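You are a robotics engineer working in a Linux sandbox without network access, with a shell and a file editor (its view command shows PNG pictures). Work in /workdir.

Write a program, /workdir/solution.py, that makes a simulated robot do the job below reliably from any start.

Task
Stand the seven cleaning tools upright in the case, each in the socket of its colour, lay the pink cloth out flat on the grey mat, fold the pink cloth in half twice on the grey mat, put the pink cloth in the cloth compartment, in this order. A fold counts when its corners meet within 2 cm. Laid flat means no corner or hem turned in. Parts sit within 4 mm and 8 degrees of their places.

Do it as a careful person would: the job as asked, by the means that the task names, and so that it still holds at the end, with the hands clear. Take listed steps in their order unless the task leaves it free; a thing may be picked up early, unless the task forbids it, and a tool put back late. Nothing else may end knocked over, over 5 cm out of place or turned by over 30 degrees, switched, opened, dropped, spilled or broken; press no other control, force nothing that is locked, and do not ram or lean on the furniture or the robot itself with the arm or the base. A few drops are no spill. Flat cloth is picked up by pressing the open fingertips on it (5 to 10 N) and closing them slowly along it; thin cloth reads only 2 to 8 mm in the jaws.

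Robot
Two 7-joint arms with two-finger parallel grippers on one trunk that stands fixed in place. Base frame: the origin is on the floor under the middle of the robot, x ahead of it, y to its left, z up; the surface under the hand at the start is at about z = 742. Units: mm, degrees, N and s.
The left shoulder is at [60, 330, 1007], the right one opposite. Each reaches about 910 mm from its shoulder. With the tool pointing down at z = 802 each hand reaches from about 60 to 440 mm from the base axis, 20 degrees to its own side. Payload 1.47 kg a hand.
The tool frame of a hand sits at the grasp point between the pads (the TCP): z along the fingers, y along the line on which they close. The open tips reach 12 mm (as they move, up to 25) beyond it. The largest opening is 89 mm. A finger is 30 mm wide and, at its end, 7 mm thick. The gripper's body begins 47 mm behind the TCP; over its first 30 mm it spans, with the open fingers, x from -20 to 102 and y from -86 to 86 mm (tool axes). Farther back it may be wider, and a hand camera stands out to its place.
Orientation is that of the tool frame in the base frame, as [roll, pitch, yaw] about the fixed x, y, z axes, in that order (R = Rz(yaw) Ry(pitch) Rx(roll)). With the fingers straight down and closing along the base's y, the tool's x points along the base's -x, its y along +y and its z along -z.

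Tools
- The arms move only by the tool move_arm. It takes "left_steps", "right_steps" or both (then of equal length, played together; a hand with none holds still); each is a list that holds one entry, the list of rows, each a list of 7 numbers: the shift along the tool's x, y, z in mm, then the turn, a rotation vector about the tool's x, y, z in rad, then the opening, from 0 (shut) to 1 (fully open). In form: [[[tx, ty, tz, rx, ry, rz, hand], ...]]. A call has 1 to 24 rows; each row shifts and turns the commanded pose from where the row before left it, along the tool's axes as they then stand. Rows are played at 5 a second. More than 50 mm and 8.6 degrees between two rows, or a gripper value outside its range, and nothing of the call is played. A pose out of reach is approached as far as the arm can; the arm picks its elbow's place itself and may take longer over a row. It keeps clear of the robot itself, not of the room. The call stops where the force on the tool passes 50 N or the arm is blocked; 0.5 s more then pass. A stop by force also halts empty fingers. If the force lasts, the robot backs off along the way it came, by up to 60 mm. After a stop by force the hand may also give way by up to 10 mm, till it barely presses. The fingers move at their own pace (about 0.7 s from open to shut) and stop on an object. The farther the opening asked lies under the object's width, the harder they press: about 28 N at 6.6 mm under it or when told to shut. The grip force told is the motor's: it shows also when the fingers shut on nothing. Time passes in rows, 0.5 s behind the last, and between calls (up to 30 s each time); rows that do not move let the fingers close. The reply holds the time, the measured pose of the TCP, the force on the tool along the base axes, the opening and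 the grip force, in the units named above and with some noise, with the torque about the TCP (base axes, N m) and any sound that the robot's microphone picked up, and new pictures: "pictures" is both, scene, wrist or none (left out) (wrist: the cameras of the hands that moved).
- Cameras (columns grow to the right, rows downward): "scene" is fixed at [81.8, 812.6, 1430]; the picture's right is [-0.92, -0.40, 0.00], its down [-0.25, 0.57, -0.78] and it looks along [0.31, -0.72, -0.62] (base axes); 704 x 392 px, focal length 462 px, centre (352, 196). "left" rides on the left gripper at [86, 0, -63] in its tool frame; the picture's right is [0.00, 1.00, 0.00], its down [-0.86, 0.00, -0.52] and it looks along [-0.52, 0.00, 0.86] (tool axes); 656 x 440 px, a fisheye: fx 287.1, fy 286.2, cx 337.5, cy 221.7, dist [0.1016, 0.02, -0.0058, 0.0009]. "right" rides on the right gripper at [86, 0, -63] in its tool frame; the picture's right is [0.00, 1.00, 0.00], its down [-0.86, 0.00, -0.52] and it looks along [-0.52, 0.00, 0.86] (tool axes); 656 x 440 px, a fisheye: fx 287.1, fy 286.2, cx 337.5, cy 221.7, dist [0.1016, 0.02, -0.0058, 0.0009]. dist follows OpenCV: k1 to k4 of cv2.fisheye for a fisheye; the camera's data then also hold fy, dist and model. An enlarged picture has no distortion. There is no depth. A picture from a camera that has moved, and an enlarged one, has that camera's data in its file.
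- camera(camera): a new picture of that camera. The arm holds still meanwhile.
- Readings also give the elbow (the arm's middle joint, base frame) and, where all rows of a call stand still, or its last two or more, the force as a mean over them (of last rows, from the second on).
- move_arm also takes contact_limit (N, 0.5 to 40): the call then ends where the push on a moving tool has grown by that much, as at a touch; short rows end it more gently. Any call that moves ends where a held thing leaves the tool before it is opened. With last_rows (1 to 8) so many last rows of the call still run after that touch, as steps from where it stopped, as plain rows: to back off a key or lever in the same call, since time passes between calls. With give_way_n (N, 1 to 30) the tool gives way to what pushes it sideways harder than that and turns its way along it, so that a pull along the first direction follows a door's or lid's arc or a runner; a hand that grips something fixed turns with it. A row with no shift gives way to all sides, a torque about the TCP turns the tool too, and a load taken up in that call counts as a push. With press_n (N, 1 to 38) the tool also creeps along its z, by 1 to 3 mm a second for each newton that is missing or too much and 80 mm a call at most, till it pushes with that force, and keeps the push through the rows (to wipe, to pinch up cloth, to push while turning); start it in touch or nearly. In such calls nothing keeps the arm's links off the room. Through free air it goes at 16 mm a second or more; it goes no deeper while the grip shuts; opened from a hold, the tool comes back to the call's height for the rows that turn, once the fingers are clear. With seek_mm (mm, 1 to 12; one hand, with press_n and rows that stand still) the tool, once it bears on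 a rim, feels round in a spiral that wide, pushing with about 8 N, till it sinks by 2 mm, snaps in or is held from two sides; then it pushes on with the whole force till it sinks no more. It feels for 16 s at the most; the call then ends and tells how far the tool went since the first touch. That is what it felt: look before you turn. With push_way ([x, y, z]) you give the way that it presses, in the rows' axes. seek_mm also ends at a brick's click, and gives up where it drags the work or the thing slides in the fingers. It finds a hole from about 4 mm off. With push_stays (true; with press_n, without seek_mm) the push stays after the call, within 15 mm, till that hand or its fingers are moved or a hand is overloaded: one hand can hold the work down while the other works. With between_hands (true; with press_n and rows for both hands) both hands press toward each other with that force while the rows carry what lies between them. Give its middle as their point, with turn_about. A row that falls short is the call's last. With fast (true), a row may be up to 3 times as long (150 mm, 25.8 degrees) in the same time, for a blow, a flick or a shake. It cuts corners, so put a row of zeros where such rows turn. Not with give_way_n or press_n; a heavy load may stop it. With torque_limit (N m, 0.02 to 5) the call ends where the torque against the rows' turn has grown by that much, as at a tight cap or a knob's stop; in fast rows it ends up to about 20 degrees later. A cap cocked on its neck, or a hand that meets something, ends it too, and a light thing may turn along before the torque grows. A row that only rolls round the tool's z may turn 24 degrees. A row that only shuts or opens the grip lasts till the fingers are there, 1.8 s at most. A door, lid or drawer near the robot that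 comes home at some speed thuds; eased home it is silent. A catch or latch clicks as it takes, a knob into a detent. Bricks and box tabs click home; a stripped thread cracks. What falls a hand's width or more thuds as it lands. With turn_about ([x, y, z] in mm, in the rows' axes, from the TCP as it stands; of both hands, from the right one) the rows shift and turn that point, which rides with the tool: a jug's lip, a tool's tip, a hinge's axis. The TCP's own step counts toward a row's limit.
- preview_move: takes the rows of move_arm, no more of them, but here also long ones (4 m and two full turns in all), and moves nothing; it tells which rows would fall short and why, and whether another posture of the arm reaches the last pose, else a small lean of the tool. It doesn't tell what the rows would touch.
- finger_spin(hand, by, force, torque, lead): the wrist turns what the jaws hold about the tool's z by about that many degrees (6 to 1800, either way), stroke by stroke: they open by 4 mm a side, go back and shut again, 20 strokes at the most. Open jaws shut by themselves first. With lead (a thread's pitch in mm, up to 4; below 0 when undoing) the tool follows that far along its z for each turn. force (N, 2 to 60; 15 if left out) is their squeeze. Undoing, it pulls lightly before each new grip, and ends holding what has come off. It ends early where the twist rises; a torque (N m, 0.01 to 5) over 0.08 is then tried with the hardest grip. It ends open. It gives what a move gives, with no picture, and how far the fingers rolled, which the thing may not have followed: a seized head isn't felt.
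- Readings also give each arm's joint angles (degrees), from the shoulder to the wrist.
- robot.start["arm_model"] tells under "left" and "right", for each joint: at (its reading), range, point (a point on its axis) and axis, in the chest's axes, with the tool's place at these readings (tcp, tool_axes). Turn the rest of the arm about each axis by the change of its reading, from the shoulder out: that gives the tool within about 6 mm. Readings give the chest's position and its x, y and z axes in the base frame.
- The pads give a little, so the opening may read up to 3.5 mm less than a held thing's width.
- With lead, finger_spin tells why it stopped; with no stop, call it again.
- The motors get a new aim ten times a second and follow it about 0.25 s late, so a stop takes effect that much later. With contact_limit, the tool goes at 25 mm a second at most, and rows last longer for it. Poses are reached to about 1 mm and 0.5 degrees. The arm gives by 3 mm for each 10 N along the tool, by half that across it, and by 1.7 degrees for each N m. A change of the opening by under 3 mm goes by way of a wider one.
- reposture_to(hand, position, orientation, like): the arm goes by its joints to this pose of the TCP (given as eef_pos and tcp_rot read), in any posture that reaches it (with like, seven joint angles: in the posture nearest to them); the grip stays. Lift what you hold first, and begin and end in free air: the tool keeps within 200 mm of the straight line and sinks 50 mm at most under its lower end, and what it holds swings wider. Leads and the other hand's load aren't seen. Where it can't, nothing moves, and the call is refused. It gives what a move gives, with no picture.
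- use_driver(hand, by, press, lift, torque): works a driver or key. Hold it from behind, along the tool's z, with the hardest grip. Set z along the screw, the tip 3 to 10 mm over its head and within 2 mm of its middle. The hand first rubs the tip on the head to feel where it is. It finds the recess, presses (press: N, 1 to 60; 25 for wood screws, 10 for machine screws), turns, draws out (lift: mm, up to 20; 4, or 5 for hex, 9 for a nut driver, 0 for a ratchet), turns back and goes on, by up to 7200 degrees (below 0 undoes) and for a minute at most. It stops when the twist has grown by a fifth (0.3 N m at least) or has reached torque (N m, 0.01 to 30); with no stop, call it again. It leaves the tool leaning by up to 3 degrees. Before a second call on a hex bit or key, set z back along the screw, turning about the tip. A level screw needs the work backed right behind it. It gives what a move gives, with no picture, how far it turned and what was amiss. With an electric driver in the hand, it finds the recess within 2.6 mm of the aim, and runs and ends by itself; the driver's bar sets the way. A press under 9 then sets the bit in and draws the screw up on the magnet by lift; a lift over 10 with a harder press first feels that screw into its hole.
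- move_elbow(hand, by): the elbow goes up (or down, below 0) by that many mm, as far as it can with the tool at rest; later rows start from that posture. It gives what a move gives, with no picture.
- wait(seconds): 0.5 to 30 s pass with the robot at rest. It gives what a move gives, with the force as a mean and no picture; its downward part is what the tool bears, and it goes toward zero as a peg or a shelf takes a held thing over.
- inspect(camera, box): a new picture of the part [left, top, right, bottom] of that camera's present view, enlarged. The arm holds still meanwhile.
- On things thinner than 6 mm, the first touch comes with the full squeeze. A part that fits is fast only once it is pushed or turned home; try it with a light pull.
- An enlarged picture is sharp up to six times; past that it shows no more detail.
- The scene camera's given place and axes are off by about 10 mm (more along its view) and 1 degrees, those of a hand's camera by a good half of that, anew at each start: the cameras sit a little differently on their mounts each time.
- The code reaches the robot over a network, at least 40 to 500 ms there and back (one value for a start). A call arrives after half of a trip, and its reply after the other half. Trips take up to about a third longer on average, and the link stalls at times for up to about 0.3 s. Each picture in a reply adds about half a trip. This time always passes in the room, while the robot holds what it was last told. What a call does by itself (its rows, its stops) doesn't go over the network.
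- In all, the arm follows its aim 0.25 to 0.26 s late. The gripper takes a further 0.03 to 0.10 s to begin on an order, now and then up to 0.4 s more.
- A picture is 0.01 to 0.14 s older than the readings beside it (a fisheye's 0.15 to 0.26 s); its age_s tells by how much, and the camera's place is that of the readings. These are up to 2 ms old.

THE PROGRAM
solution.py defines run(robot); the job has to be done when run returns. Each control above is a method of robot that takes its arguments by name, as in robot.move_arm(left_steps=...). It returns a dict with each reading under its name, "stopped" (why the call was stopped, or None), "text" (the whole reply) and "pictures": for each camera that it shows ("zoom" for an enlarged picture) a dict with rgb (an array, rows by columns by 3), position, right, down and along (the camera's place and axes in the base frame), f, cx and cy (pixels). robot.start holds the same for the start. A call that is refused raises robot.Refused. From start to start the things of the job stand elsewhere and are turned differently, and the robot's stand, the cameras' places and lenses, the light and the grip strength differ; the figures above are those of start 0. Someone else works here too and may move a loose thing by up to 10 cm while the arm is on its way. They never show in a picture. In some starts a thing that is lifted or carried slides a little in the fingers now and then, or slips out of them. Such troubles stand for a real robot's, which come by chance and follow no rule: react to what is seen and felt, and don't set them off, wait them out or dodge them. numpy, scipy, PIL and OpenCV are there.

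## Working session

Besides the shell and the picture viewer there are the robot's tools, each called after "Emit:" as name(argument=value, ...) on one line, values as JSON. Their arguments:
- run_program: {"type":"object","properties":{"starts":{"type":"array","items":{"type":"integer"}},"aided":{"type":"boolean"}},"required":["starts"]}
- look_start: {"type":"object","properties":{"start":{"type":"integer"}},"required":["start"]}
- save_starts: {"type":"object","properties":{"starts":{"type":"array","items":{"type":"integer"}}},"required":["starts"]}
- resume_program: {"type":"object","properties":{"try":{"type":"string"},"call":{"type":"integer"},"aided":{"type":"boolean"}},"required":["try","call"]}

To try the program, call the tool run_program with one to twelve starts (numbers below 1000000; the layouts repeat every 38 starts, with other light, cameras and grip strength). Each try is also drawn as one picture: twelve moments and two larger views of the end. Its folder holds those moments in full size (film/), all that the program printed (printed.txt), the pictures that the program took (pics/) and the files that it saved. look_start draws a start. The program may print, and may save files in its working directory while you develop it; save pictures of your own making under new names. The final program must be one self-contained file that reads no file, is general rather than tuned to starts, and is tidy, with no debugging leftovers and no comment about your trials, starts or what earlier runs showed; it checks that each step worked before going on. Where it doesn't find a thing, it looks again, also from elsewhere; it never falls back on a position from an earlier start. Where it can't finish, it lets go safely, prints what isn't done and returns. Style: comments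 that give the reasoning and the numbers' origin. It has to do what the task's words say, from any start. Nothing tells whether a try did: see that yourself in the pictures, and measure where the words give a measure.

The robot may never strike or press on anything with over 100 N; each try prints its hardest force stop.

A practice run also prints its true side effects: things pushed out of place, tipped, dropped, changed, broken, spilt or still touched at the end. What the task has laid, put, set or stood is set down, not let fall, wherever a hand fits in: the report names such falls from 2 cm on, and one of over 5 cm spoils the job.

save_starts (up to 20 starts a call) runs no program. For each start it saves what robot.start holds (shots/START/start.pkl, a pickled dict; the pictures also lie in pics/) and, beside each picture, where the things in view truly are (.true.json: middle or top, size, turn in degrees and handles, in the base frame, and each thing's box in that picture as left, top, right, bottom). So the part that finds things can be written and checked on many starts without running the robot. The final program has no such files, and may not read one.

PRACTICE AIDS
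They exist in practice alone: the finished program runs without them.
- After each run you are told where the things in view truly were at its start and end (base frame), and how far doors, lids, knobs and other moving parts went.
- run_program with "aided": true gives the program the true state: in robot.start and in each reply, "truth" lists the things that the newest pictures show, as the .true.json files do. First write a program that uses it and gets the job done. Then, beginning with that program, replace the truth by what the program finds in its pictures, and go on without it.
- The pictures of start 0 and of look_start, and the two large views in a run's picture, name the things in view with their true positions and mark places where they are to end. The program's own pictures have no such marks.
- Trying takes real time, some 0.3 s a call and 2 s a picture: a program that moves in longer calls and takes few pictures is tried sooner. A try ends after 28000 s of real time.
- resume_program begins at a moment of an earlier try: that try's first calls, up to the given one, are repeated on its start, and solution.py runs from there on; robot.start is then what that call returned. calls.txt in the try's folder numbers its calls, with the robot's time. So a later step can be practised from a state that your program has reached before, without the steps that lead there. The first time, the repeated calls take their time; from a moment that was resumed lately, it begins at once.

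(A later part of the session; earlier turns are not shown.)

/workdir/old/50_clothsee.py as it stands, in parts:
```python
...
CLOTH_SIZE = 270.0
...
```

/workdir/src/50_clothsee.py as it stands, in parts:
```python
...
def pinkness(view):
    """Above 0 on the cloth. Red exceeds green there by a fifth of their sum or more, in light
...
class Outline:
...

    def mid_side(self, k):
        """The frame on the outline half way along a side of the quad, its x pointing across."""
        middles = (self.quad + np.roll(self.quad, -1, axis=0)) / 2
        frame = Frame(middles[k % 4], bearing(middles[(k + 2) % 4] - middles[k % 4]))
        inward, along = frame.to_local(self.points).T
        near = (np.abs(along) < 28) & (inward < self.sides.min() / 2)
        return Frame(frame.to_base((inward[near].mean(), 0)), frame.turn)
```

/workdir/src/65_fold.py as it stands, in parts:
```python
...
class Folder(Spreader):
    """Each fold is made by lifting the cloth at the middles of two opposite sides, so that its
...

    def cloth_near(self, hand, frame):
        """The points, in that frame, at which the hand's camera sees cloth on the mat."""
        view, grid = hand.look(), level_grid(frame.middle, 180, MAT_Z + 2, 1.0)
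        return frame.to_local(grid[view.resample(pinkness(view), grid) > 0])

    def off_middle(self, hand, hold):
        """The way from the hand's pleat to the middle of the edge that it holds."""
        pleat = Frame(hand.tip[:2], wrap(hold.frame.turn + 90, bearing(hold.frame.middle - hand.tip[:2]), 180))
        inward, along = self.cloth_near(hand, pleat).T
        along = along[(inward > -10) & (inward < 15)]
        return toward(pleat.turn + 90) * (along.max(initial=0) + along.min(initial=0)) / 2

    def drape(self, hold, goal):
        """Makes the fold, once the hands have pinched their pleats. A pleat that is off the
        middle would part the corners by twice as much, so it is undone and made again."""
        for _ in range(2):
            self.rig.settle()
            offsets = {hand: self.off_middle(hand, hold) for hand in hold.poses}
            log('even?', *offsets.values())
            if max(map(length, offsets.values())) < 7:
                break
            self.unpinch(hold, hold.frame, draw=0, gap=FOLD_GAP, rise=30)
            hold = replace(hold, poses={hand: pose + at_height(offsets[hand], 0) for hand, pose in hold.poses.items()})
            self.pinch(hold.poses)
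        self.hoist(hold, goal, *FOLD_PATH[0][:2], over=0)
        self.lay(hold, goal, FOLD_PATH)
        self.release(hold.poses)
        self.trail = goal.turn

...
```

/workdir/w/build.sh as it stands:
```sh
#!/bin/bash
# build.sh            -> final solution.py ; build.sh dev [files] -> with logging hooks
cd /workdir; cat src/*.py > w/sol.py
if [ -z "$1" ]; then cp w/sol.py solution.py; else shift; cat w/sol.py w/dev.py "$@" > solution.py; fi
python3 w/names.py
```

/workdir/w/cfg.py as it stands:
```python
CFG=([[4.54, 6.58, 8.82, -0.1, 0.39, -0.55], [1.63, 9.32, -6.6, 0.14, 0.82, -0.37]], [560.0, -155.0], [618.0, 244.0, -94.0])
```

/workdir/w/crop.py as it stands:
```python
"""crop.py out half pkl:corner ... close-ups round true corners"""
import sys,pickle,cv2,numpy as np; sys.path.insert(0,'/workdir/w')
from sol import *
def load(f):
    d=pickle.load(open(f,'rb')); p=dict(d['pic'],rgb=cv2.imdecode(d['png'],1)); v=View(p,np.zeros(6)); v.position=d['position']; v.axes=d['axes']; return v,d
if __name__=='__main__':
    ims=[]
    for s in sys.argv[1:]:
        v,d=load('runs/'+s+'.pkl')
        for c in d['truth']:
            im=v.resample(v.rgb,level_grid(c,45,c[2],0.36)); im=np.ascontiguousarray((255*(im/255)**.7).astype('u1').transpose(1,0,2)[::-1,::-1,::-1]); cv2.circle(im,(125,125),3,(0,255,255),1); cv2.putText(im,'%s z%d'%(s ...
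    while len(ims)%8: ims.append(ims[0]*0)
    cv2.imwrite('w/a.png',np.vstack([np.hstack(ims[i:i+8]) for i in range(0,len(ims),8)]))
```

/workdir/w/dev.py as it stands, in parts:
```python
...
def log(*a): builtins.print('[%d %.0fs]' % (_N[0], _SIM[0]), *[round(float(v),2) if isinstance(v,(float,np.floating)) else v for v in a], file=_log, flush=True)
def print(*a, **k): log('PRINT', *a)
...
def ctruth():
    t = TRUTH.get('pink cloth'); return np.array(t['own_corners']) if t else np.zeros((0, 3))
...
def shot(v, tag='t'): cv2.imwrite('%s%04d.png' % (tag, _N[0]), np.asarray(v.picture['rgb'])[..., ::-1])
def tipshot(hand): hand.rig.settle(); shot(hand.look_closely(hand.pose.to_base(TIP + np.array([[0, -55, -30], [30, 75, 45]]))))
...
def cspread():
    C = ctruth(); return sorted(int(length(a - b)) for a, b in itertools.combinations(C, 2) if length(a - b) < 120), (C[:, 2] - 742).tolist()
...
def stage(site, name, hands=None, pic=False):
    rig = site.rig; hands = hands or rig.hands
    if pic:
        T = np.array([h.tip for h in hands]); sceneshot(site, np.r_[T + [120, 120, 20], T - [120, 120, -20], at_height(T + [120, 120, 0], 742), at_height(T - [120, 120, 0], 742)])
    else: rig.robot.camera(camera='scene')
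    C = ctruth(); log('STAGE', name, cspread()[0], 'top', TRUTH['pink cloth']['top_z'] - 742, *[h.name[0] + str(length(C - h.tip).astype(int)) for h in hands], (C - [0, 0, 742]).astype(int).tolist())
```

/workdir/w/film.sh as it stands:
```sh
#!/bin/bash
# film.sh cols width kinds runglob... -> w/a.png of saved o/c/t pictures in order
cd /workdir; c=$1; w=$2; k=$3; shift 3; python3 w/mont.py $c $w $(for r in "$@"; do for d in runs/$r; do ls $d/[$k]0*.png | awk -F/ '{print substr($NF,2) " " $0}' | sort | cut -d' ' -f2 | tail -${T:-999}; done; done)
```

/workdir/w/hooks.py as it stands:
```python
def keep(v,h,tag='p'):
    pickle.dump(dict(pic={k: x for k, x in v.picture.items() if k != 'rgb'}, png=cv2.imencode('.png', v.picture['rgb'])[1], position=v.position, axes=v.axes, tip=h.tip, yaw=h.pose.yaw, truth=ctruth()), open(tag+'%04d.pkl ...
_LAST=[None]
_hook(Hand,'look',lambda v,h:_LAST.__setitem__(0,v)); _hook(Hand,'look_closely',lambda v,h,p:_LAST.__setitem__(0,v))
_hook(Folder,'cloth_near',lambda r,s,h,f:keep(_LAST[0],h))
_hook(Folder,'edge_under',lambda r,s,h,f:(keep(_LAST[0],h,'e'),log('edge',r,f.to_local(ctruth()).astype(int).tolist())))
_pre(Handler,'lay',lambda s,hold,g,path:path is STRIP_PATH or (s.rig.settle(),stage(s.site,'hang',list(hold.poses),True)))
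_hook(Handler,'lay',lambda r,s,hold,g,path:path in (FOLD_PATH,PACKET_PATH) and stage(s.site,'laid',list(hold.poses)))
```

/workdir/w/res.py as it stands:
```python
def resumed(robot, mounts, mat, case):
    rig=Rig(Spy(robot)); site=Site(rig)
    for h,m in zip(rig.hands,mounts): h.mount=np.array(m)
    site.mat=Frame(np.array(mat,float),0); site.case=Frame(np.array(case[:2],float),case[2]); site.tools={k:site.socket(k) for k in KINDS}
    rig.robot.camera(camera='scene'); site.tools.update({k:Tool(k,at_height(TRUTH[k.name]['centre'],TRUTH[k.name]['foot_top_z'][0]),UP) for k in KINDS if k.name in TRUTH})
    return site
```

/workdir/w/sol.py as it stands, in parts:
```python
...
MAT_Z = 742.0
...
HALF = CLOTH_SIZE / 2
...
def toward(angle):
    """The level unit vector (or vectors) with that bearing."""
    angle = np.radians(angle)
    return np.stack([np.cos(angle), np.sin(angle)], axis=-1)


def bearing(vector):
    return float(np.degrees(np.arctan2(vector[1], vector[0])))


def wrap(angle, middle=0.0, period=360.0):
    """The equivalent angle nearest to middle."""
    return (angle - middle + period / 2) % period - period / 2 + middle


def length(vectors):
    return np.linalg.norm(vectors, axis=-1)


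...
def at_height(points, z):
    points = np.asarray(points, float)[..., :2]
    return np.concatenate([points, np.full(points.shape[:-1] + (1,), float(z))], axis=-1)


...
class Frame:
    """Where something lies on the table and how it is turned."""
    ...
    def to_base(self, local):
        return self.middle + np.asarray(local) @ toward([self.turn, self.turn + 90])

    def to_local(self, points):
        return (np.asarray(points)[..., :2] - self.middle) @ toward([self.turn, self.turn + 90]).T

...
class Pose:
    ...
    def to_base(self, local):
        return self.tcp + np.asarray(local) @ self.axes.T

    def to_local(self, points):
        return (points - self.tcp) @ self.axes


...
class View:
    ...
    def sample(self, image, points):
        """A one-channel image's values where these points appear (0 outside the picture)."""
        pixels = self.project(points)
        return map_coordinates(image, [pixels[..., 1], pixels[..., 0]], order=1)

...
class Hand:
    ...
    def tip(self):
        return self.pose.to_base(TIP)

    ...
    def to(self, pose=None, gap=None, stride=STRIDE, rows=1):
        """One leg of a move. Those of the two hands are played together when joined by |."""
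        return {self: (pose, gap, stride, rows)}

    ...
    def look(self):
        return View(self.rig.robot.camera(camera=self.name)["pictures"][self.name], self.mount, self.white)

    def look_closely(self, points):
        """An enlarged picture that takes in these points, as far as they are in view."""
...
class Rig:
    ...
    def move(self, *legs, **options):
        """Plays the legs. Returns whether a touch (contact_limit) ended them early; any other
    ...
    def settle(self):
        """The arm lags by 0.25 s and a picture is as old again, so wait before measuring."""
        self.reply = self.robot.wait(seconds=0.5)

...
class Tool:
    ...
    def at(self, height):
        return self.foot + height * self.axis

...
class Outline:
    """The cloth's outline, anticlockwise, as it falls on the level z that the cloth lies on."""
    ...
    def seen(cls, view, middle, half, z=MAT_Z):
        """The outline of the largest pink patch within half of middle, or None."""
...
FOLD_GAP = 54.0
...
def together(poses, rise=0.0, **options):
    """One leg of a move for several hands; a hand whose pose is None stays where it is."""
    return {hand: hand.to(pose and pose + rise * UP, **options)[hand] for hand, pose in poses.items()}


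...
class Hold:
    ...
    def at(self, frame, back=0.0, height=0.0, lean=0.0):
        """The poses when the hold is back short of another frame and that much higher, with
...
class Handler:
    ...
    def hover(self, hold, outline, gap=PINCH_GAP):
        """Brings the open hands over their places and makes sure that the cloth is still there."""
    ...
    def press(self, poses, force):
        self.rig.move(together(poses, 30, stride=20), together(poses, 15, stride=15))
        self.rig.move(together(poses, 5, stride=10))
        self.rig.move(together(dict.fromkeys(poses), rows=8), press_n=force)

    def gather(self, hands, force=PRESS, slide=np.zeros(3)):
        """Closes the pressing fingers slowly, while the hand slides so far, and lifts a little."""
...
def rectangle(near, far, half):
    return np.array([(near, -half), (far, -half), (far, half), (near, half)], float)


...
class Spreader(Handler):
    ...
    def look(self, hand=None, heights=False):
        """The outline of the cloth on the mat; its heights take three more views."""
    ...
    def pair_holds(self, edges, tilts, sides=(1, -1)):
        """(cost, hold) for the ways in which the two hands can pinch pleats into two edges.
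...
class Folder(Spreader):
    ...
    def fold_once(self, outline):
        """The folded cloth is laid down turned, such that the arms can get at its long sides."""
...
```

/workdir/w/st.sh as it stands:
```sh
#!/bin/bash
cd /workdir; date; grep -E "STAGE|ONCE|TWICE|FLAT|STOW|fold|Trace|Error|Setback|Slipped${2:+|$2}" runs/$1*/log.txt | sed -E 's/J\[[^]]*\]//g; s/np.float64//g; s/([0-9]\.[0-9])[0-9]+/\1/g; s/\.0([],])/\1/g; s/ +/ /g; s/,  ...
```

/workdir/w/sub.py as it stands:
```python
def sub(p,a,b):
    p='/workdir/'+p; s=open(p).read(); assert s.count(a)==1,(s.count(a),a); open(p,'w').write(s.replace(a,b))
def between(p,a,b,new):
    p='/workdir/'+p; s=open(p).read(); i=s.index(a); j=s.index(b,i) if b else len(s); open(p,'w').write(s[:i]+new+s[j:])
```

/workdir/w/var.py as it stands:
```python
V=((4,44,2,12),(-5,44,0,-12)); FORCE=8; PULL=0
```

```bash
cd /workdir; grep -E "^\[(16|17|18|19|28|29|32|33|34|35|80|81|82|83) " runs/048*/log.txt | sed -E 's/J\[[^]]*\]//g; s/ +/ /g' | cut -c1-220;  grep -E "^\[(10|11|12|13) " runs/046*/log.txt | sed -E 's/J\[[^]]*\]//g; s/ +/ /g' | cut -c1-220
```

```text
[16 300s] . e_arm 2 2r L [552.2 -22.5 772.9] F[-0.2 0.4 -0.1] g53.7/0 R [ 570.1 -262.9 773.2] F[ 0.7 -0.1 -0.2] g53.7/0 
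[17 302s] . e_arm 8 {'press_n': 8.0} 5r L [553.4 -23.1 768.2] F[-1.1 1.9 6.5] M[-14 -12 3] rot[12. -0.1] g53.9/2 R [ 570.5 -262. 768. ] F[-2.1 -0.3 8.2] M[-18 16 5] rot[-11.8 0. ] g54.1/1 
[18 312s] . e_arm 12 {'press_n': 8.0} 31r L [555.1 -25.1 770.4] F[0.7 0.8 7.1] M[ 4 -8 1] rot[12.4 -0.5] g6.2/8 R [ 574.1 -262.3 771.1] F[3.3 0. 7.6] M[ 8 -9 1] rot[-12. -0.8] g3.1/22 
[19 314s] . e_arm 4 7r L [553.4 -23.2 793.1] F[ 0.2 -0.8 -0.1] g2.4/22 R [ 568.5 -261.4 794.1] F[ 0.2 -0.2 -0.2] g2.3/22 
[28 324s] . e_arm 5 {'press_n': 5} 7r L [550.3 -21.7 770.7] F[-1.7 1.2 5.8] M[ 4 -5 -5] rot[11.7 -0.2] g2.4/21 R [ 570.4 -261.9 774. ] F[-1.9 -1. 4.3] M[-5 -3 0] rot[-12.2 -0.1] g2.3/22 
[29 328s] . e_arm 10 {'press_n': 5} 12r L [550.9 -20.8 767.8] F[-1.1 0.9 4.9] M[-3 -4 -4] rot[11.8 -0.1] g54.7/0 R [ 570.7 -261.6 766.9] F[-0.6 -1. 4.4] M[-6 0 5] rot[-12.3 0. ] g54.6/0 
[32 332s] . e_arm 2 3r L [546.8 -21.9 774.1] F[-0.1 -0.9 0.3] g54.5/0 R [ 560.1 -262.1 773.7] F[ 0.3 1.1 -0.4] g53.9/0 
[33 335s] . e_arm 8 {'press_n': 8.0} 7r L [547.2 -23.5 768. ] F[-2.9 2.1 9.3] M[-10 -13 -7] rot[12.1 -0. ] g53.6/3 R [ 560.9 -261.1 767.4] F[ 0.2 -0.4 5.9] M[-8 3 -1] rot[-11.7 -0.3] g52.7/1 
[34 344s] . e_arm 12 {'press_n': 8.0} 26r L [546. -25.3 770.7] F[-3.5 1.2 7.4] M[-14 -9 -8] rot[12.2 0.1] g5.1/2 R [ 560.7 -261.3 770.4] F[-1.2 0.5 7.6] M[-5 5 4] rot[-11.8 -0.4] g4.1/4 
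[35 345s] . e_arm 4 5r L [545.5 -22.8 796.3] F[-0.1 0.1 -0.4] g3.2/22 R [ 559.2 -260.4 796.3] F[-1.3 0.2 -0.9] g3.6/3 
[80 422s] . e_arm 2 4r R [ 531.4 -197.8 772.8] F[ 0.3 -0.2 -0.1] g54.0/0 
[81 426s] . e_arm 8 {'press_n': 8.0} 14r R [ 533.5 -195.8 768.5] F[-0.5 -0.8 5. ] M[9 4 1] rot[-20.2 -0.4] g57.5/1 
[82 435s] . e_arm 12 {'press_n': 8.0} 50r L [ 588.7 -105.7 771.5] F[ 0.5 -0.7 8.3] M[-8 0 2] rot[-12.3 0.7] g7.8/13 R [ 535.9 -196.7 771.7] F[ 2.3 -1. 7.2] M[9 1 0] rot[-20.3 -0.8] g8.7/21 
[83 437s] . e_arm 4 7r L [ 585.9 -105. 795.4] F[ 0.1 -0.8 -0.4] g4.0/5 R [ 532.4 -196.6 796.7] F[-0.2 -0.1 0. ] g4.1/22 
[10 288s] . e_arm 2 2r L [545.9 -25.5 771.6] F[-0.1 -0.3 -0.7] g53.6/0 R [ 560.3 -260.3 771.5] F[ 1.3 -0.3 -0.4] g53.7/0 
[11 291s] . e_arm 8 {'press_n': 8} 5r L [547.3 -27. 767.6] F[-2.4 4.1 8.4] M[-28 -17 7] rot[11.8 0.2] g55.0/3 R [ 560.2 -260. 767.7] F[-2.5 -2. 8.1] M[ 20 -12 2] rot[11.8 -0.4] g54.4/2 
[11 291s] STAGE ((4, 54, 2, 12), (-5, 54, 2, 12)) 8 0
[12 299s] . e_arm 12 {'press_n': 8} 26r L [545.5 -29.3 770.6] F[-3.6 -0.5 8.6] M[-13 -7 -6] rot[12.1 0. ] g5.7/3 R [ 560.7 -259.5 770.6] F[-2.6 -0.4 8.3] M[ 7 -7 5] rot[12.1 0.3] g4.2/5 
[13 301s] . e_arm 4 7r L [546.4 -25.6 794.5] F[ 0.1 -0.5 -0.4] g2.9/22 R [ 560.3 -259.1 795.7] F[-0.1 -1.6 -0.7] g2.5/3 
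```

```bash
cd /workdir/w; cat > t13.py <<'E'
import sys,glob,collections
from crop import *
np.set_printoptions(precision=1,suppress=True)
acc=collections.defaultdict(list)
for f in sorted(g for a in sys.argv[1:] for g in glob.glob('/workdir/runs/%s*/[op]0*.pkl'%a)):
    try:
        v,d=load(f); o=Outline.seen(v,d.get('middle',d.get('tip')),d.get('half',200))
    except Exception as e: continue
    if o is None or len(d['truth'])==0: continue
    for c in d['truth']:
        cs=[k for k in o.corners if length(k.at-c[:2])<7 and k.promise>.3]
        if c[2]<=744 and cs: acc[f[14:-8]+('%d'%v.position[2])[:-2]].append(cs[0].at-c[:2])
for k,v in acc.items(): print(k,len(v),np.mean(v,0),np.std(v,0),end=' | ')
E
python3 t13.py 031 034 035 036 037 048
```

```text
031_start1/o11 1 [-1.4  0.3] [0. 0.] | 031_start1/o10 1 [ 1.5 -0.3] [0. 0.] | 031_start22/o11 3 [-0.1  0.2] [0.4 0.2] | 031_start34/o11 3 [1.  0.4] [1.1 0.4] | 031_start4/o11 2 [-1.2  0.5] [0.9 1. ] | 031_start7/o11 2 [0.4 0.9] [0.3 0.7] | 031_start9/o11 2 [ 0.3 -0.4] [1.2 0.9] | 034_start34/o11 7 [1.4 0.8] [1.2 1.1] | 034_start4/o11 1 [-1.5  0.5] [0. 0.] | 034_start4/o10 2 [-0.2  1.2] [0.1 0.3] | 034_start7/o11 6 [1.7 0.5] [2.9 1.6] | 034_start9/o11 3 [-0.3 -0.6] [1.1 0.1] | 034_start9/o10 1 [-1.2 -1. ] [0. 0.] | 035_start7/o11 4 [0.2 0.6] [0.4 0.5] | 035_start7/p8 4 [-0.   2.4] [1.4 1.7] | 036_start7/o11 6 [-0.5  1.3] [1.5 0.7] | 036_start7/p9 1 [-2.   3.1] [0. 0.] | 036_start7/p8 3 [ 0.6 -0.1] [1.5 1.9] | 037_start7/o11 4 [0.1 1.3] [0.5 0.3] | 037_start7/p8 2 [-1.4  1.2] [0.2 1.1] | 048_start7/o11 5 [0.  0.9] [0.6 0.4] | 048_start7/p8 5 [-0.8  2.1] [0.4 1.3] | 
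```

```bash
cd /workdir/w; python3 - <<'E'
from sub import *
between('src/50_clothsee.py','    def mid_side(self, k):',None,'''    def mid_side(self, k):
        """The frame on the outline half way along a side of the quad, its x pointing across.
        What a hem lacks in length has gone into ridges, which show as kinks in the outline."""
        middles = (self.quad + np.roll(self.quad, -1, axis=0)) / 2
        frame = Frame(middles[k % 4], bearing(middles[(k + 2) % 4] - middles[k % 4]))
        inward, along = frame.to_local(self.points).T
        start, end = along[inward < 25].min(), along[inward < 25].max()
        stations = np.linspace(start + 20, end - 20, 35)
        edge = np.array([inward[np.abs(along - station) < 1].min() for station in stations])
        kinks = np.abs(np.diff(edge) - np.median(np.diff(edge))) ** 3 + 0.01
        lacking = np.clip(CLOTH_SIZE + 5 - (end - start), 0, 16) * (end - start > 1.5 * HALF)
        shift = lacking / 2 * np.average(np.repeat([-1, 1], 17), weights=kinks)
        return Frame(frame.to_base((edge[13:22].mean(), stations[17] + shift)), frame.turn)


''')
between('src/65_fold.py','    def cloth_near','    def drape','''    def off_middle(self, hand, hold):
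        """The way from the hand's pleat to half way between the cloth's two ends. These are
        measured a little off the corners, which may stand up."""
        pleat = Frame(hand.tip[:2], wrap(hold.frame.turn + 90, bearing(hold.frame.middle - hand.tip[:2]), 180))
        lines = np.stack(np.meshgrid(np.arange(15, 50, 5), np.arange(-160, 160, 0.5), indexing="ij"), axis=-1)
        view = hand.look()
        pink = view.sample(pinkness(view), at_height(pleat.to_base(lines), MAT_Z + 2)) > 0
        along = np.where(pink, lines[..., 1], 0)
        return toward(pleat.turn + 90) * np.median(along.max(axis=1) + along.min(axis=1)) / 2

''')
E
cd ..; w/build.sh dev w/cfg.py; cd w; cat > t12.py <<'E'
import sys,glob
from crop import *
np.set_printoptions(precision=1,suppress=True,linewidth=200)
for f in sys.argv[1:]:
    v,d=load(glob.glob('/workdir/runs/%s*.pkl'%f.replace(':','*/o*'))[0]); o=Outline.seen(v,d['middle'],d['half']); print(f,*[o.mid_side(k).middle for k in range(4)],d['truth'][:,:2].tolist())
E
python3 t12.py 048:008 048:058 034_start34:173 020:007
cat > exp14.py <<'E'
def run(robot):
    site=resumed(robot,*CFG); f=Folder(site); rig=site.rig; L,R=rig.hands
    try:
        o=f.look(); f.trail=bearing(ctruth().mean(0)[:2]-o.middle); log('ONCE',cspread(),o.sides,V)
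        spine, hems = (o.mid_side(f.spine(o) + k) for k in (0, 2)); log('STAGE',hems.to_local(ctruth()).astype(int).tolist())
        hold=min(f.pair_holds((Frame(spine.to_base((4, 0)), spine.turn), Frame(hems.to_base((V[0]-6, 0)), hems.turn)), (V[1],)),key=lambda x:x[0])[1]
        poses=f.hover(hold,o,FOLD_GAP); f.press(poses,V[2]); f.gather(poses,V[2]); rig.settle(); log('even',*[f.off_middle(h,hold) for h in poses])
        rig.move(together(hold.at(hold.frame,0,140),stride=25)); rig.settle(); stage(site,'hang',pic=True)
        for h in poses: tipshot(h)
    except Exception:
        log(traceback.format_exc())
E
cd ..; echo "V=(8,28,10)" > w/var.py; w/build.sh dev w/cfg.py w/res.py w/hooks.py w/exp14.py w/var.py; grep -n "" runs/036_start7/calls.txt | sed -n '183,189p' | cut -c1-120; grep -E "^\[4[3-9] " runs/036*/log.txt | cut -c1-80
```

```text
048:008 [ 567.6 -278.7] [ 694.7 -126.1] [545.2  -5.6] [ 426.8 -155.7] [[705.0, -263.0], [678.0, 5.0], [416.0, -18.0], [432.0, -292.0]]
048:058 [ 682.1 -219.6] [587.3 -98.5] [434.  -84.9] [ 523.1 -213.7] [[657.0, -266.0], [411.0, -141.0], [404.0, -138.0], [643.0, -275.0]]
034_start34:173 [ 527.2 -293. ] [ 639.3 -145.6] [505.4 -14.1] [ 378.7 -162.1] [[664.0, -276.0], [641.0, -10.0], [367.0, -27.0], [390.0, -300.0]]
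020:007 [ 519.  -298.4] [ 677.3 -181.1] [559.  -29.7] [ 405.1 -145.3] [[422.0, -18.0], [401.0, -266.0], [654.0, -317.0], [692.0, -48.0]]
183:183 352.8 s wait
184:184 353.2 s camera
185:185 354.2 s inspect
186:186 356.0 s move_arm
187:187 361.2 s move_arm
188:188 363.1 s move_arm
189:189 364.9 s move_elbow
[43 348s]   . e_arm 14  2r L [ 361.1  498.7 1027.4] F[-0.5  0.3  0.7] g88.3/0 J[
[44 351s]   . e_arm 11  2r R [ 492.7 -180.  1079.1] F[0.3 0.1 0.6] g88.7/0 J[ 16
[47 353s] outline area 0.51 open 0.49 top 770.0 truth [[688, -190, 748], [469, -
[47 353s] ONCE 50.0 ([4, 6], [6.0, 11.0, 5.0, 2.0]) [145.3 279.3 121.9 279.2] [3
[47 353s] fold2 1.77 142.94 180.0 [np.float64(20.0), np.float64(12.0)]
[48 356s]   . e_arm 1  1r R [ 492.9 -180.1 1079. ] F[ 0.3 -0.1  0.1] g88.7/0 J[ 
[49 361s]   . e_arm 22  3r R [ 500.4 -210.3  838.5] F[0.5 0.2 0.2] g54.3/0 J[  5
```

```bash
cd /workdir; python3 - <<'E'
p='w/exp14.py'; s=open(p).read()
s=s.replace("        o=f.look(); f.trail","        o=f.look()\n        if o.share>.8: f.fold_once(o); o=f.look()\n        f.trail")
open(p,'w').write(s)
E
w/build.sh dev w/cfg.py w/res.py w/hooks.py w/exp14.py w/var.py
```

```text
(no output)
```

Emit:
resume_program(try="034_start7", call=138, aided=true)

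```text
start 7: the program crashed; ended at 272 s after 0 calls; force stops 0; side effects: none; picture: runs/049_start7/film.png
truly, at the start (base frame, mm): black kit case middle [618.0, 244.0, 755.0], turned -94.0 degrees; blue screen spray middle [405.0, 447.0, 788.0], turned 42.0 degrees; red air duster middle [441.0, 161.0, 792.0], turned -107.0 degrees; purple dropper bottle middle [427.0, 94.0, 779.0], turned -81.0 degrees; yellow keyboard brush middle [385.0, 283.0, 783.0], turned -88.0 degrees; green gel pot middle [462.0, 235.0, 768.0], turned 141.0 degrees; orange swab tube middle [383.0, 205.0, 782.0], turned 174.0 degrees; teal lens pen middle [472.0, 94.0, 778.0], turned 41.0 degrees; pink cloth middle [587.0, -113.0, 760.0], its own corners [[494.0, -69.0, 757.0], [564.0, -99.0, 743.0], [570.0, -166.0, 765.0], [652.0, -12.0, 743.0]], 32% lying open; grey mat top [560.0, -155.0, 742.0], turned -90.0 degrees; cloth compartment top [615.0, 189.0, 746.0], turned -94.0 degrees
truly, at the end (base frame, mm): black kit case middle [618.0, 244.0, 755.0], turned -94.0 degrees; blue screen spray middle [405.0, 447.0, 788.0], turned 42.0 degrees; red air duster middle [441.0, 161.0, 792.0], turned -107.0 degrees; purple dropper bottle middle [427.0, 94.0, 779.0], turned -81.0 degrees; yellow keyboard brush middle [385.0, 283.0, 783.0], turned -88.0 degrees; green gel pot middle [462.0, 235.0, 768.0], turned 141.0 degrees; orange swab tube middle [383.0, 205.0, 782.0], turned 174.0 degrees; teal lens pen middle [472.0, 94.0, 778.0], turned 41.0 degrees; pink cloth middle [558.0, -143.0, 744.0], its own corners [[705.0, -263.0, 747.0], [678.0, 5.0, 752.0], [416.0, -18.0, 743.0], [432.0, -292.0, 743.0]], 97% lying open; grey mat top [560.0, -155.0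, 742.0], turned -90.0 degrees; cloth compartment top [615.0, 189.0, 746.0], turned -94.0 degrees; teal t-shirt middle [388.0, 836.0, 784.0], its own corners (two of the hem, then the upper outer ends) [[295.0, 828.0, 744.0], [399.0, 855.0, 742.0], [308.0, 708.0, 752.0], [320.0, 896.0, 741.0]], the middle of its top edge [499.0, 804.0, 744.0], 12% lying open
Traceback (most recent call last):
  File "solution.py", line 2112, in <module>
    _hook(Folder,'cloth_near',lambda r,s,h,f:keep(_LAST[0],h))
    ~~~~~^^^^^^^^^^^^^^^^^^^^^^^^^^^^^^^^^^^^^^^^^^^^^^^^^^^^^
  File "solution.py", line 2061, in _hook
    f = getattr(obj, name) if not isinstance(obj, dict) else obj[name]
        ~~~~~~~^^^^^^^^^^^
AttributeError: type object 'Folder' has no attribute 'cloth_near'
```

```bash
cd /workdir; w/st.sh 049 'even|pinched'; w/film.sh 5 320 ospt '049*'
```

```text
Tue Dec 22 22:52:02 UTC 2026ls: cannot access 'runs/049_start7/[ospt]0*.png': No such file or directory
Traceback (most recent call last):
  File "/workdir/w/mont.py", line 24, in <module>
    mont([f for s in sys.argv[3:] for f in expand(s)],'w/a.png',int(sys.argv[1]),int(sys.argv[2]))
    ~~~~^^^^^^^^^^^^^^^^^^^^^^^^^^^^^^^^^^^^^^^^^^^^^^^^^^^^^^^^^^^^^^^^^^^^^^^^^^^^^^^^^^^^^^^^^^
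  File "/workdir/w/mont.py", line 12, in mont
    M=Image.new('RGB',(max(sum(i.size[0] for i in r) for r in rows),sum(H)));d=ImageDraw.Draw(M)
                       ~~~^^^^^^^^^^^^^^^^^^^^^^^^^^^^^^^^^^^^^^^^^
ValueError: max() iterable argument is empty
```

View /workdir/w/a.png

```text
The path /workdir/w/a.png does not exist. Please provide a valid path.
```

```bash
cd /workdir; sed -i "s/'cloth_near'/'off_middle'/" w/hooks.py; echo '(cd /tmp; python3 -c "import runpy; runpy.run_path(\"/workdir/solution.py\")")' >> w/build.sh; w/build.sh dev w/cfg.py w/res.py w/hooks.py w/exp14.py w/var.py
```

```text
(no output)
```

Emit:
resume_program(try="034_start7", call=138, aided=true)

```text
start 7: the program ran to its end; ended at 349 s after 42 calls; force stops 0; side effects: none; picture: runs/050_start7/film.png
truly, at the start (base frame, mm): black kit case middle [618.0, 244.0, 755.0], turned -94.0 degrees; blue screen spray middle [405.0, 447.0, 788.0], turned 42.0 degrees; red air duster middle [441.0, 161.0, 792.0], turned -107.0 degrees; purple dropper bottle middle [427.0, 94.0, 779.0], turned -81.0 degrees; yellow keyboard brush middle [385.0, 283.0, 783.0], turned -88.0 degrees; green gel pot middle [462.0, 235.0, 768.0], turned 141.0 degrees; orange swab tube middle [383.0, 205.0, 782.0], turned 174.0 degrees; teal lens pen middle [472.0, 94.0, 778.0], turned 41.0 degrees; pink cloth middle [587.0, -113.0, 760.0], its own corners [[494.0, -69.0, 757.0], [564.0, -99.0, 743.0], [570.0, -166.0, 765.0], [652.0, -12.0, 743.0]], 32% lying open; grey mat top [560.0, -155.0, 742.0], turned -90.0 degrees; cloth compartment top [615.0, 189.0, 746.0], turned -94.0 degrees
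truly, at the end (base frame, mm): black kit case middle [618.0, 244.0, 755.0], turned -94.0 degrees; blue screen spray middle [405.0, 447.0, 788.0], turned 42.0 degrees; red air duster middle [441.0, 161.0, 792.0], turned -107.0 degrees; purple dropper bottle middle [427.0, 94.0, 779.0], turned -81.0 degrees; yellow keyboard brush middle [385.0, 283.0, 783.0], turned -88.0 degrees; green gel pot middle [462.0, 235.0, 768.0], turned 141.0 degrees; orange swab tube middle [383.0, 205.0, 782.0], turned 174.0 degrees; teal lens pen middle [472.0, 94.0, 778.0], turned 41.0 degrees; pink cloth middle [559.0, -155.0, 745.0], its own corners [[651.0, -267.0, 743.0], [406.0, -136.0, 743.0], [407.0, -144.0, 743.0], [649.0, -277.0, 743.0]], 48% lying open; grey mat top [560.0, -155.0, 742.0], turned -90.0 degrees; cloth compartment top [615.0, 189.0, 746.0], turned -94.0 degrees; light switch rocker middle [886.0, -330.0, 1143.0], turned to 7.0 degrees (shut -7.0, open 7.0)
truly, parts that move: light switch rocker turns from -7 (shut) to 7 (open) degrees: 7 at the start, 7 to 7 on the way, 7 at the end
```

```bash
cd /workdir; w/st.sh 050 'even|pinched'; w/film.sh 5 320 ospt '050*'
```

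```text
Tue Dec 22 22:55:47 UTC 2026
[8 279s] fold1 184.6 240.0 [(12.0),(12.0)]
[21 311s] pinched l 8.2 corner [-31.7 105.8 20.9]
[23 313s] pinched r 3.3 corner [27.8 -103.6 18.7]
[26 315s] even? [-2.2 -0.2] [3.7 0.3]
[30 323s] STAGE hang [11,18] top 152.0 r[113 278 274 115] l[271 118 122 279] [[608,-333,32],[368,-214,26],[370,-223,20],[608,-351,30]]
[33 331s] STAGE laid [8,10] top 22.0 r[102 279 277 112] l[273 115 121 279] [[651,-267,1],[406,-136,1],[407,-144,1],[649,-277,1]]
[42 347s] ONCE ([8,10],[1,1,1,1]) [128.7 279.3 129.3 283.5] (8,28,10)
[42 347s] STAGE [[16,-136],[8,141],[1,136],[7,-139]]
[42 347s] Traceback (most recent call last):
ValueError: min() iterable argument is empty
```

View /workdir/w/a.png

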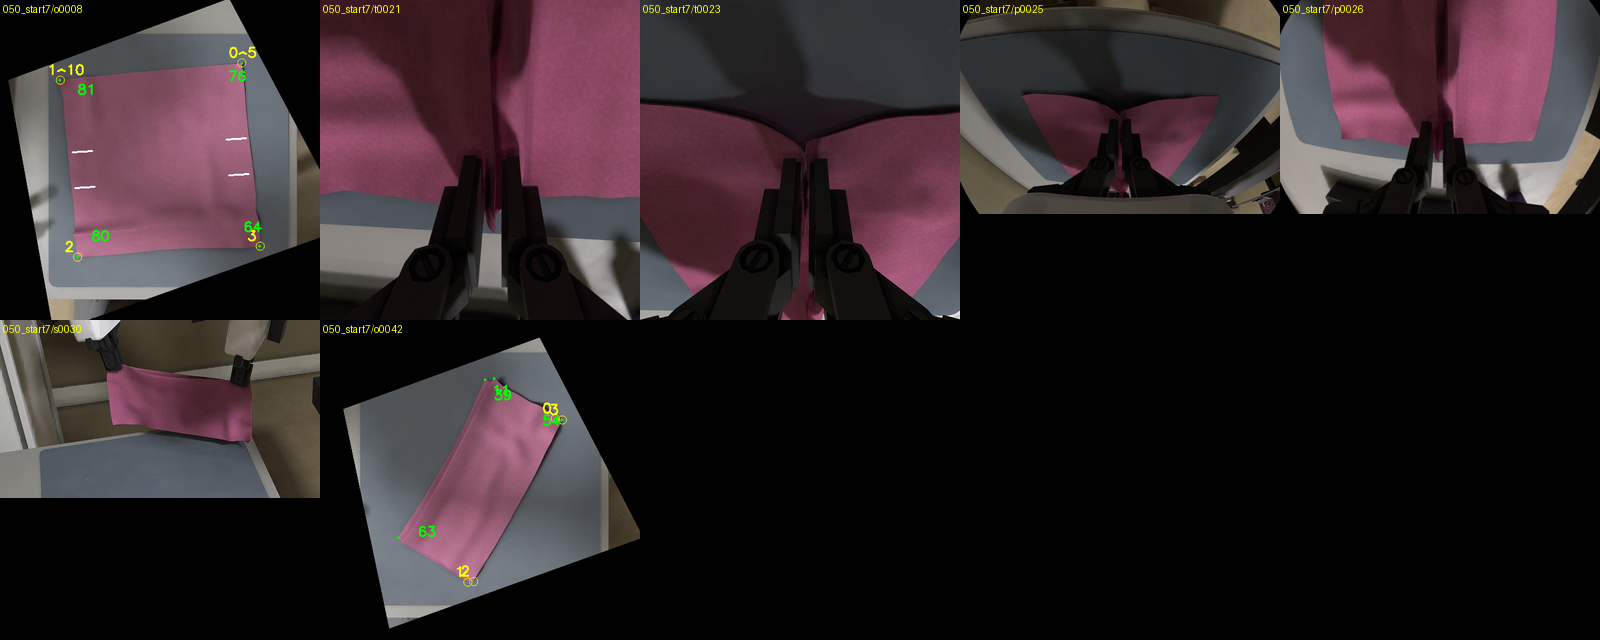

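```bash
cd /workdir; python3 - <<'E'
p='w/exp14.py'; s=open(p).read()
s=s.replace("(V[1],)),key=lambda x:x[0])[1]","(12,V[1])),key=lambda x:x[0]+abs(length(x[1].poses[R].lean)-V[1]))[1]; log('STAGE',[length(p.lean) for p in hold.poses.values()])")
open(p,'w').write(s)
E
w/build.sh dev w/cfg.py w/res.py w/hooks.py w/exp14.py w/var.py; tail -1 runs/050*/calls.txt
```

```text
180 348.5 s inspect
```

Emit:
resume_program(try="050_start7", call=180, aided=true)

```text
start 7: the program ran to its end; ended at 403 s after 35 calls; force stops 0; side effects: kit cloth is still touched; picture: runs/051_start7/film.png
truly, at the start (base frame, mm): black kit case middle [618.0, 244.0, 755.0], turned -94.0 degrees; blue screen spray middle [405.0, 447.0, 788.0], turned 42.0 degrees; red air duster middle [441.0, 161.0, 792.0], turned -107.0 degrees; purple dropper bottle middle [427.0, 94.0, 779.0], turned -81.0 degrees; yellow keyboard brush middle [385.0, 283.0, 783.0], turned -88.0 degrees; green gel pot middle [462.0, 235.0, 768.0], turned 141.0 degrees; orange swab tube middle [383.0, 205.0, 782.0], turned 174.0 degrees; teal lens pen middle [472.0, 94.0, 778.0], turned 41.0 degrees; pink cloth middle [587.0, -113.0, 760.0], its own corners [[494.0, -69.0, 757.0], [564.0, -99.0, 743.0], [570.0, -166.0, 765.0], [652.0, -12.0, 743.0]], 32% lying open; grey mat top [560.0, -155.0, 742.0], turned -90.0 degrees; cloth compartment top [615.0, 189.0, 746.0], turned -94.0 degrees
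truly, at the end (base frame, mm): black kit case middle [618.0, 244.0, 755.0], turned -94.0 degrees; blue screen spray middle [405.0, 447.0, 788.0], turned 42.0 degrees; red air duster middle [441.0, 161.0, 792.0], turned -107.0 degrees; purple dropper bottle middle [427.0, 94.0, 779.0], turned -81.0 degrees; yellow keyboard brush middle [385.0, 283.0, 783.0], turned -88.0 degrees; green gel pot middle [462.0, 235.0, 768.0], turned 141.0 degrees; orange swab tube middle [383.0, 205.0, 782.0], turned 174.0 degrees; teal lens pen middle [472.0, 94.0, 778.0], turned 41.0 degrees; pink cloth middle [566.0, -141.0, 818.0], its own corners [[596.0, -182.0, 743.0], [506.0, -117.0, 743.0], [519.0, -211.0, 773.0], [539.0, -203.0, 770.0]], 15% lying open; cloth compartment top [615.0, 189.0, 746.0], turned -94.0 degrees; light switch rocker middle [886.0, -330.0, 1143.0], turned to 7.0 degrees (shut -7.0, open 7.0)
truly, parts that move: light switch rocker turns from -7 (shut) to 7 (open) degrees: 7 at the start, 7 to 7 on the way, 7 at the end
```

```bash
cd /workdir; w/st.sh 051 'even|pinched'; w/film.sh 6 300 ospt '051*'
```

```text
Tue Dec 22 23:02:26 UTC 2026
[8 354s] ONCE ([8,10],[1,1,1,1]) [128.7 279.3 129.3 283.5] (8,28,10)
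[8 354s] STAGE [[17,-136],[8,141],[1,136],[7,-139]]
[8 354s] STAGE [(28.0),(12.0)]
[21 387s] pinched l 3.8 corner [-67.4 105.4 68.2]
[23 389s] pinched r 2.3 corner [22.3 -106.1 23.9]
[26 391s] even [11.4 -6.8] [-10.7 6.4]
[31 398s] STAGE hang [21,66,87,95,99,111] top 165.0 l[157 162 155 147] r[154 163 115 115] [[596,-182,1],[506,-117,1],[519,-211,31],[539,-203,28]]
```

View /workdir/w/a.png

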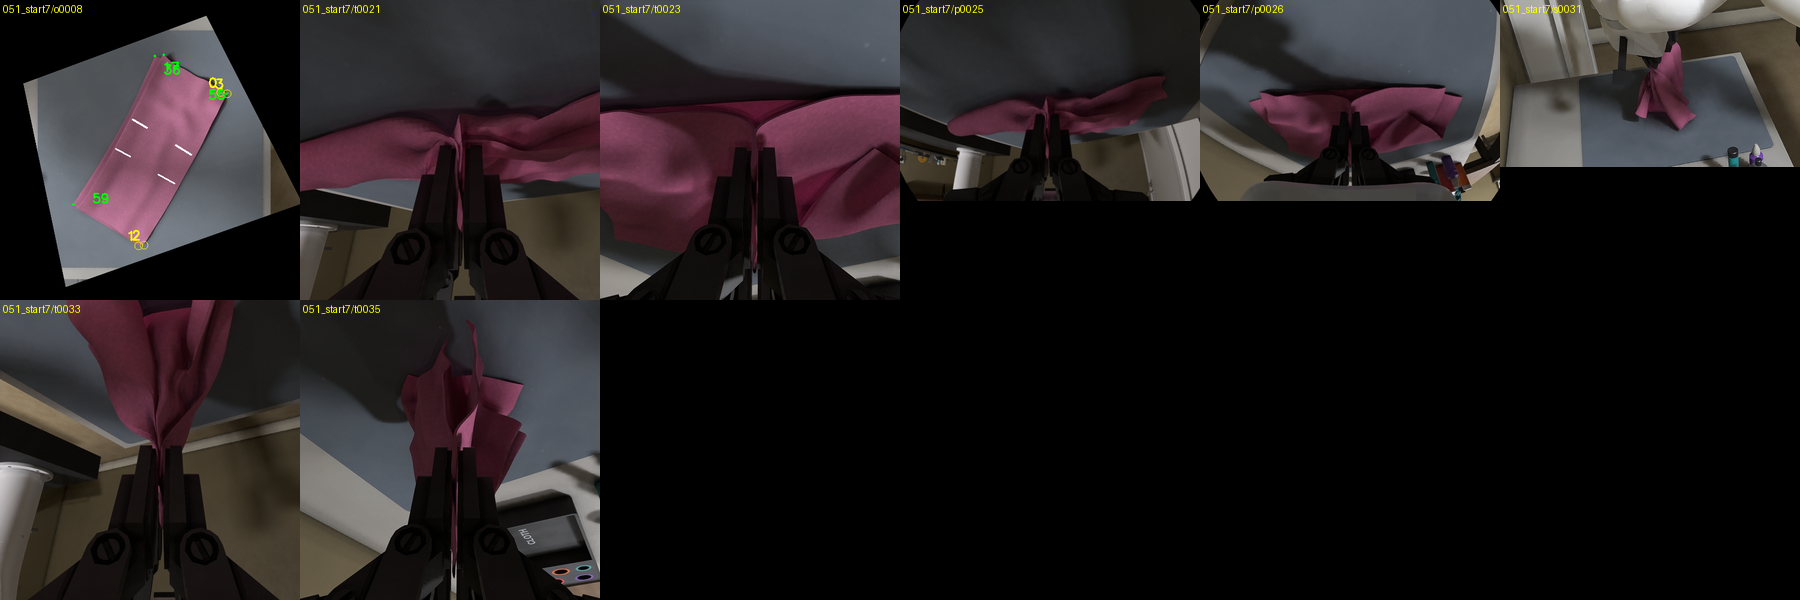

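```bash
cd /workdir; echo "V=(16,28,10)" > w/var.py; w/build.sh dev w/cfg.py w/res.py w/hooks.py w/exp14.py w/var.py
```

```text
(no output)
```

Emit:
resume_program(try="050_start7", call=180, aided=true)

```text
start 7: the program ran to its end; ended at 403 s after 35 calls; force stops 0; side effects: kit cloth is still touched; picture: runs/052_start7/film.png
truly, at the start (base frame, mm): black kit case middle [618.0, 244.0, 755.0], turned -94.0 degrees; blue screen spray middle [405.0, 447.0, 788.0], turned 42.0 degrees; red air duster middle [441.0, 161.0, 792.0], turned -107.0 degrees; purple dropper bottle middle [427.0, 94.0, 779.0], turned -81.0 degrees; yellow keyboard brush middle [385.0, 283.0, 783.0], turned -88.0 degrees; green gel pot middle [462.0, 235.0, 768.0], turned 141.0 degrees; orange swab tube middle [383.0, 205.0, 782.0], turned 174.0 degrees; teal lens pen middle [472.0, 94.0, 778.0], turned 41.0 degrees; pink cloth middle [587.0, -113.0, 760.0], its own corners [[494.0, -69.0, 757.0], [564.0, -99.0, 743.0], [570.0, -166.0, 765.0], [652.0, -12.0, 743.0]], 32% lying open; grey mat top [560.0, -155.0, 742.0], turned -90.0 degrees; cloth compartment top [615.0, 189.0, 746.0], turned -94.0 degrees
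truly, at the end (base frame, mm): black kit case middle [618.0, 244.0, 755.0], turned -94.0 degrees; blue screen spray middle [405.0, 447.0, 788.0], turned 42.0 degrees; red air duster middle [441.0, 161.0, 792.0], turned -107.0 degrees; purple dropper bottle middle [427.0, 94.0, 779.0], turned -81.0 degrees; yellow keyboard brush middle [385.0, 283.0, 783.0], turned -88.0 degrees; green gel pot middle [462.0, 235.0, 768.0], turned 141.0 degrees; orange swab tube middle [383.0, 205.0, 782.0], turned 174.0 degrees; teal lens pen middle [472.0, 94.0, 778.0], turned 41.0 degrees; pink cloth middle [567.0, -143.0, 817.0], its own corners [[593.0, -188.0, 743.0], [494.0, -117.0, 743.0], [529.0, -220.0, 776.0], [551.0, -205.0, 764.0]], 15% lying open; grey mat top [560.0, -155.0, 742.0], turned -90.0 degrees; cloth compartment top [615.0, 189.0, 746.0], turned -94.0 degrees; light switch rocker middle [886.0, -330.0, 1143.0], turned to 7.0 degrees (shut -7.0, open 7.0)
truly, parts that move: light switch rocker turns from -7 (shut) to 7 (open) degrees: 7 at the start, 7 to 7 on the way, 7 at the end
```

```bash
cd /workdir; w/st.sh 052 'even|pinched'
```

```text
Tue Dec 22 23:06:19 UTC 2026
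[8 354s] ONCE ([8,10],[1,1,1,1]) [128.7 279.2 129.2 283.4] (16,28,10)
[8 354s] STAGE [[17,-136],[8,141],[1,136],[7,-139]]
[8 354s] STAGE [(28.0),(12.0)]
[21 388s] pinched l 2.7 corner [-65.3 115.6 67. ]
[23 390s] pinched r 8.3 corner [40.7 106.1 18.3]
[26 392s] even [10.1 -6. ] [-6. 3.6]
[31 398s] STAGE hang [29,49,78,106,114] top 165.0 l[159 168 155 150] r[151 165 116 123] [[593,-188,1],[494,-117,1],[530,-221,34],[551,-205,22]]
```

```bash
cd /workdir; cat > w/exp14.py <<'E'
def tipshot(h): pass
def run(robot):
    site=resumed(robot,*CFG); f=Folder(site); rig=site.rig; L,R=rig.hands
    try:
        o=f.look(); f.trail=bearing(ctruth().mean(0)[:2]-o.middle); log('ONCE',cspread(),o.sides,V)
        spine, hems = (o.mid_side(f.spine(o) + k) for k in (0, 2)); inw=at_height(toward(hems.turn),0)
        def snap(n): rig.settle(); shot(R.look_closely(at_height(hems.to_base(rectangle(-15,35,55)),MAT_Z))); log('STAGE',n,hems.to_local(ctruth()).astype(int).tolist())
        hold=min(f.pair_holds((Frame(spine.to_base((4, 0)), spine.turn), Frame(hems.to_base((V[0]-6, 0)), hems.turn)), (12,V[1])),key=lambda x:x[0]+abs(length(x[1].poses[R].lean)-V[1]))[1]
        poses=f.hover(hold,o,FOLD_GAP); f.press(poses,V[2]); snap('pressed')
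        for d in V[3]: rig.move(R.to(R.pose+d*inw,stride=3),R.to(),press_n=V[2]); snap(d)
        f.gather(poses); snap('up'); log('even',*[f.off_middle(h,hold) for h in poses])
        rig.move(together({h:h.pose for h in poses},110,stride=25)); rig.settle(); stage(site,'hang',pic=True)
    except Exception:
        log(traceback.format_exc())
E
echo "V=(-4,20,5,(10,11,-6))" > w/var.py; w/build.sh dev w/cfg.py w/res.py w/hooks.py w/exp14.py w/var.py
```

```text
(no output)
```

Emit:
resume_program(try="050_start7", call=180, aided=true)

```text
start 7: the program ran to its end; ended at 411 s after 39 calls; force stops 0; side effects: kit cloth is still touched; picture: runs/053_start7/film.png
truly, at the start (base frame, mm): black kit case middle [618.0, 244.0, 755.0], turned -94.0 degrees; blue screen spray middle [405.0, 447.0, 788.0], turned 42.0 degrees; red air duster middle [441.0, 161.0, 792.0], turned -107.0 degrees; purple dropper bottle middle [427.0, 94.0, 779.0], turned -81.0 degrees; yellow keyboard brush middle [385.0, 283.0, 783.0], turned -88.0 degrees; green gel pot middle [462.0, 235.0, 768.0], turned 141.0 degrees; orange swab tube middle [383.0, 205.0, 782.0], turned 174.0 degrees; teal lens pen middle [472.0, 94.0, 778.0], turned 41.0 degrees; pink cloth middle [587.0, -113.0, 760.0], its own corners [[494.0, -69.0, 757.0], [564.0, -99.0, 743.0], [570.0, -166.0, 765.0], [652.0, -12.0, 743.0]], 32% lying open; grey mat top [560.0, -155.0, 742.0], turned -90.0 degrees; cloth compartment top [615.0, 189.0, 746.0], turned -94.0 degrees
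truly, at the end (base frame, mm): black kit case middle [618.0, 244.0, 755.0], turned -94.0 degrees; blue screen spray middle [405.0, 447.0, 788.0], turned 42.0 degrees; red air duster middle [441.0, 161.0, 792.0], turned -107.0 degrees; purple dropper bottle middle [427.0, 94.0, 779.0], turned -81.0 degrees; yellow keyboard brush middle [385.0, 283.0, 783.0], turned -88.0 degrees; green gel pot middle [462.0, 235.0, 768.0], turned 141.0 degrees; orange swab tube middle [383.0, 205.0, 782.0], turned 174.0 degrees; teal lens pen middle [472.0, 94.0, 778.0], turned 41.0 degrees; pink cloth middle [572.0, -137.0, 818.0], its own corners [[607.0, -195.0, 743.0], [523.0, -101.0, 743.0], [536.0, -177.0, 762.0], [565.0, -182.0, 765.0]], 15% lying open; grey mat top [560.0, -155.0, 742.0], turned -90.0 degrees; cloth compartment top [615.0, 189.0, 746.0], turned -94.0 degrees; light switch rocker middle [886.0, -330.0, 1143.0], turned to 7.0 degrees (shut -7.0, open 7.0)
truly, parts that move: light switch rocker turns from -7 (shut) to 7 (open) degrees: 7 at the start, 7 to 7 on the way, 7 at the end
```

```bash
cd /workdir; w/st.sh 053 'even|pinched'; w/film.sh 3 560 st '053*'
```

```text
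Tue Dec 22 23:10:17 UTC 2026
[8 354s] ONCE ([8,10],[1,1,1,1]) [128.7 279.2 129.2 283.4] (-4,20,5,(10,11,-6))
[19 378s] STAGE pressed [[17,-136],[8,141],[2,134],[6,-138]]
[22 382s] STAGE 10 [[17,-136],[8,140],[3,132],[6,-136]]
[25 386s] STAGE 11 [[16,-134],[8,136],[5,130],[8,-133]]
[28 389s] STAGE -6 [[16,-134],[8,136],[5,130],[8,-133]]
[30 402s] pinched l 2.1 corner [-65.8 -121.2 38.4]
[30 402s] pinched r 2.9 corner [21.6 -115.6 23.9]
[32 403s] STAGE up [[25,-134],[23,136],[29,118],[15,-114]]
[34 403s] even [-1.3 0.8] [-0.6 0.4]
[39 409s] STAGE hang [30,49,76,79,93] top 162.0 l[157 151 137 130] r[157 166 122 122] [[607,-195,1],[523,-101,1],[535,-177,20],[565,-182,23]]
```

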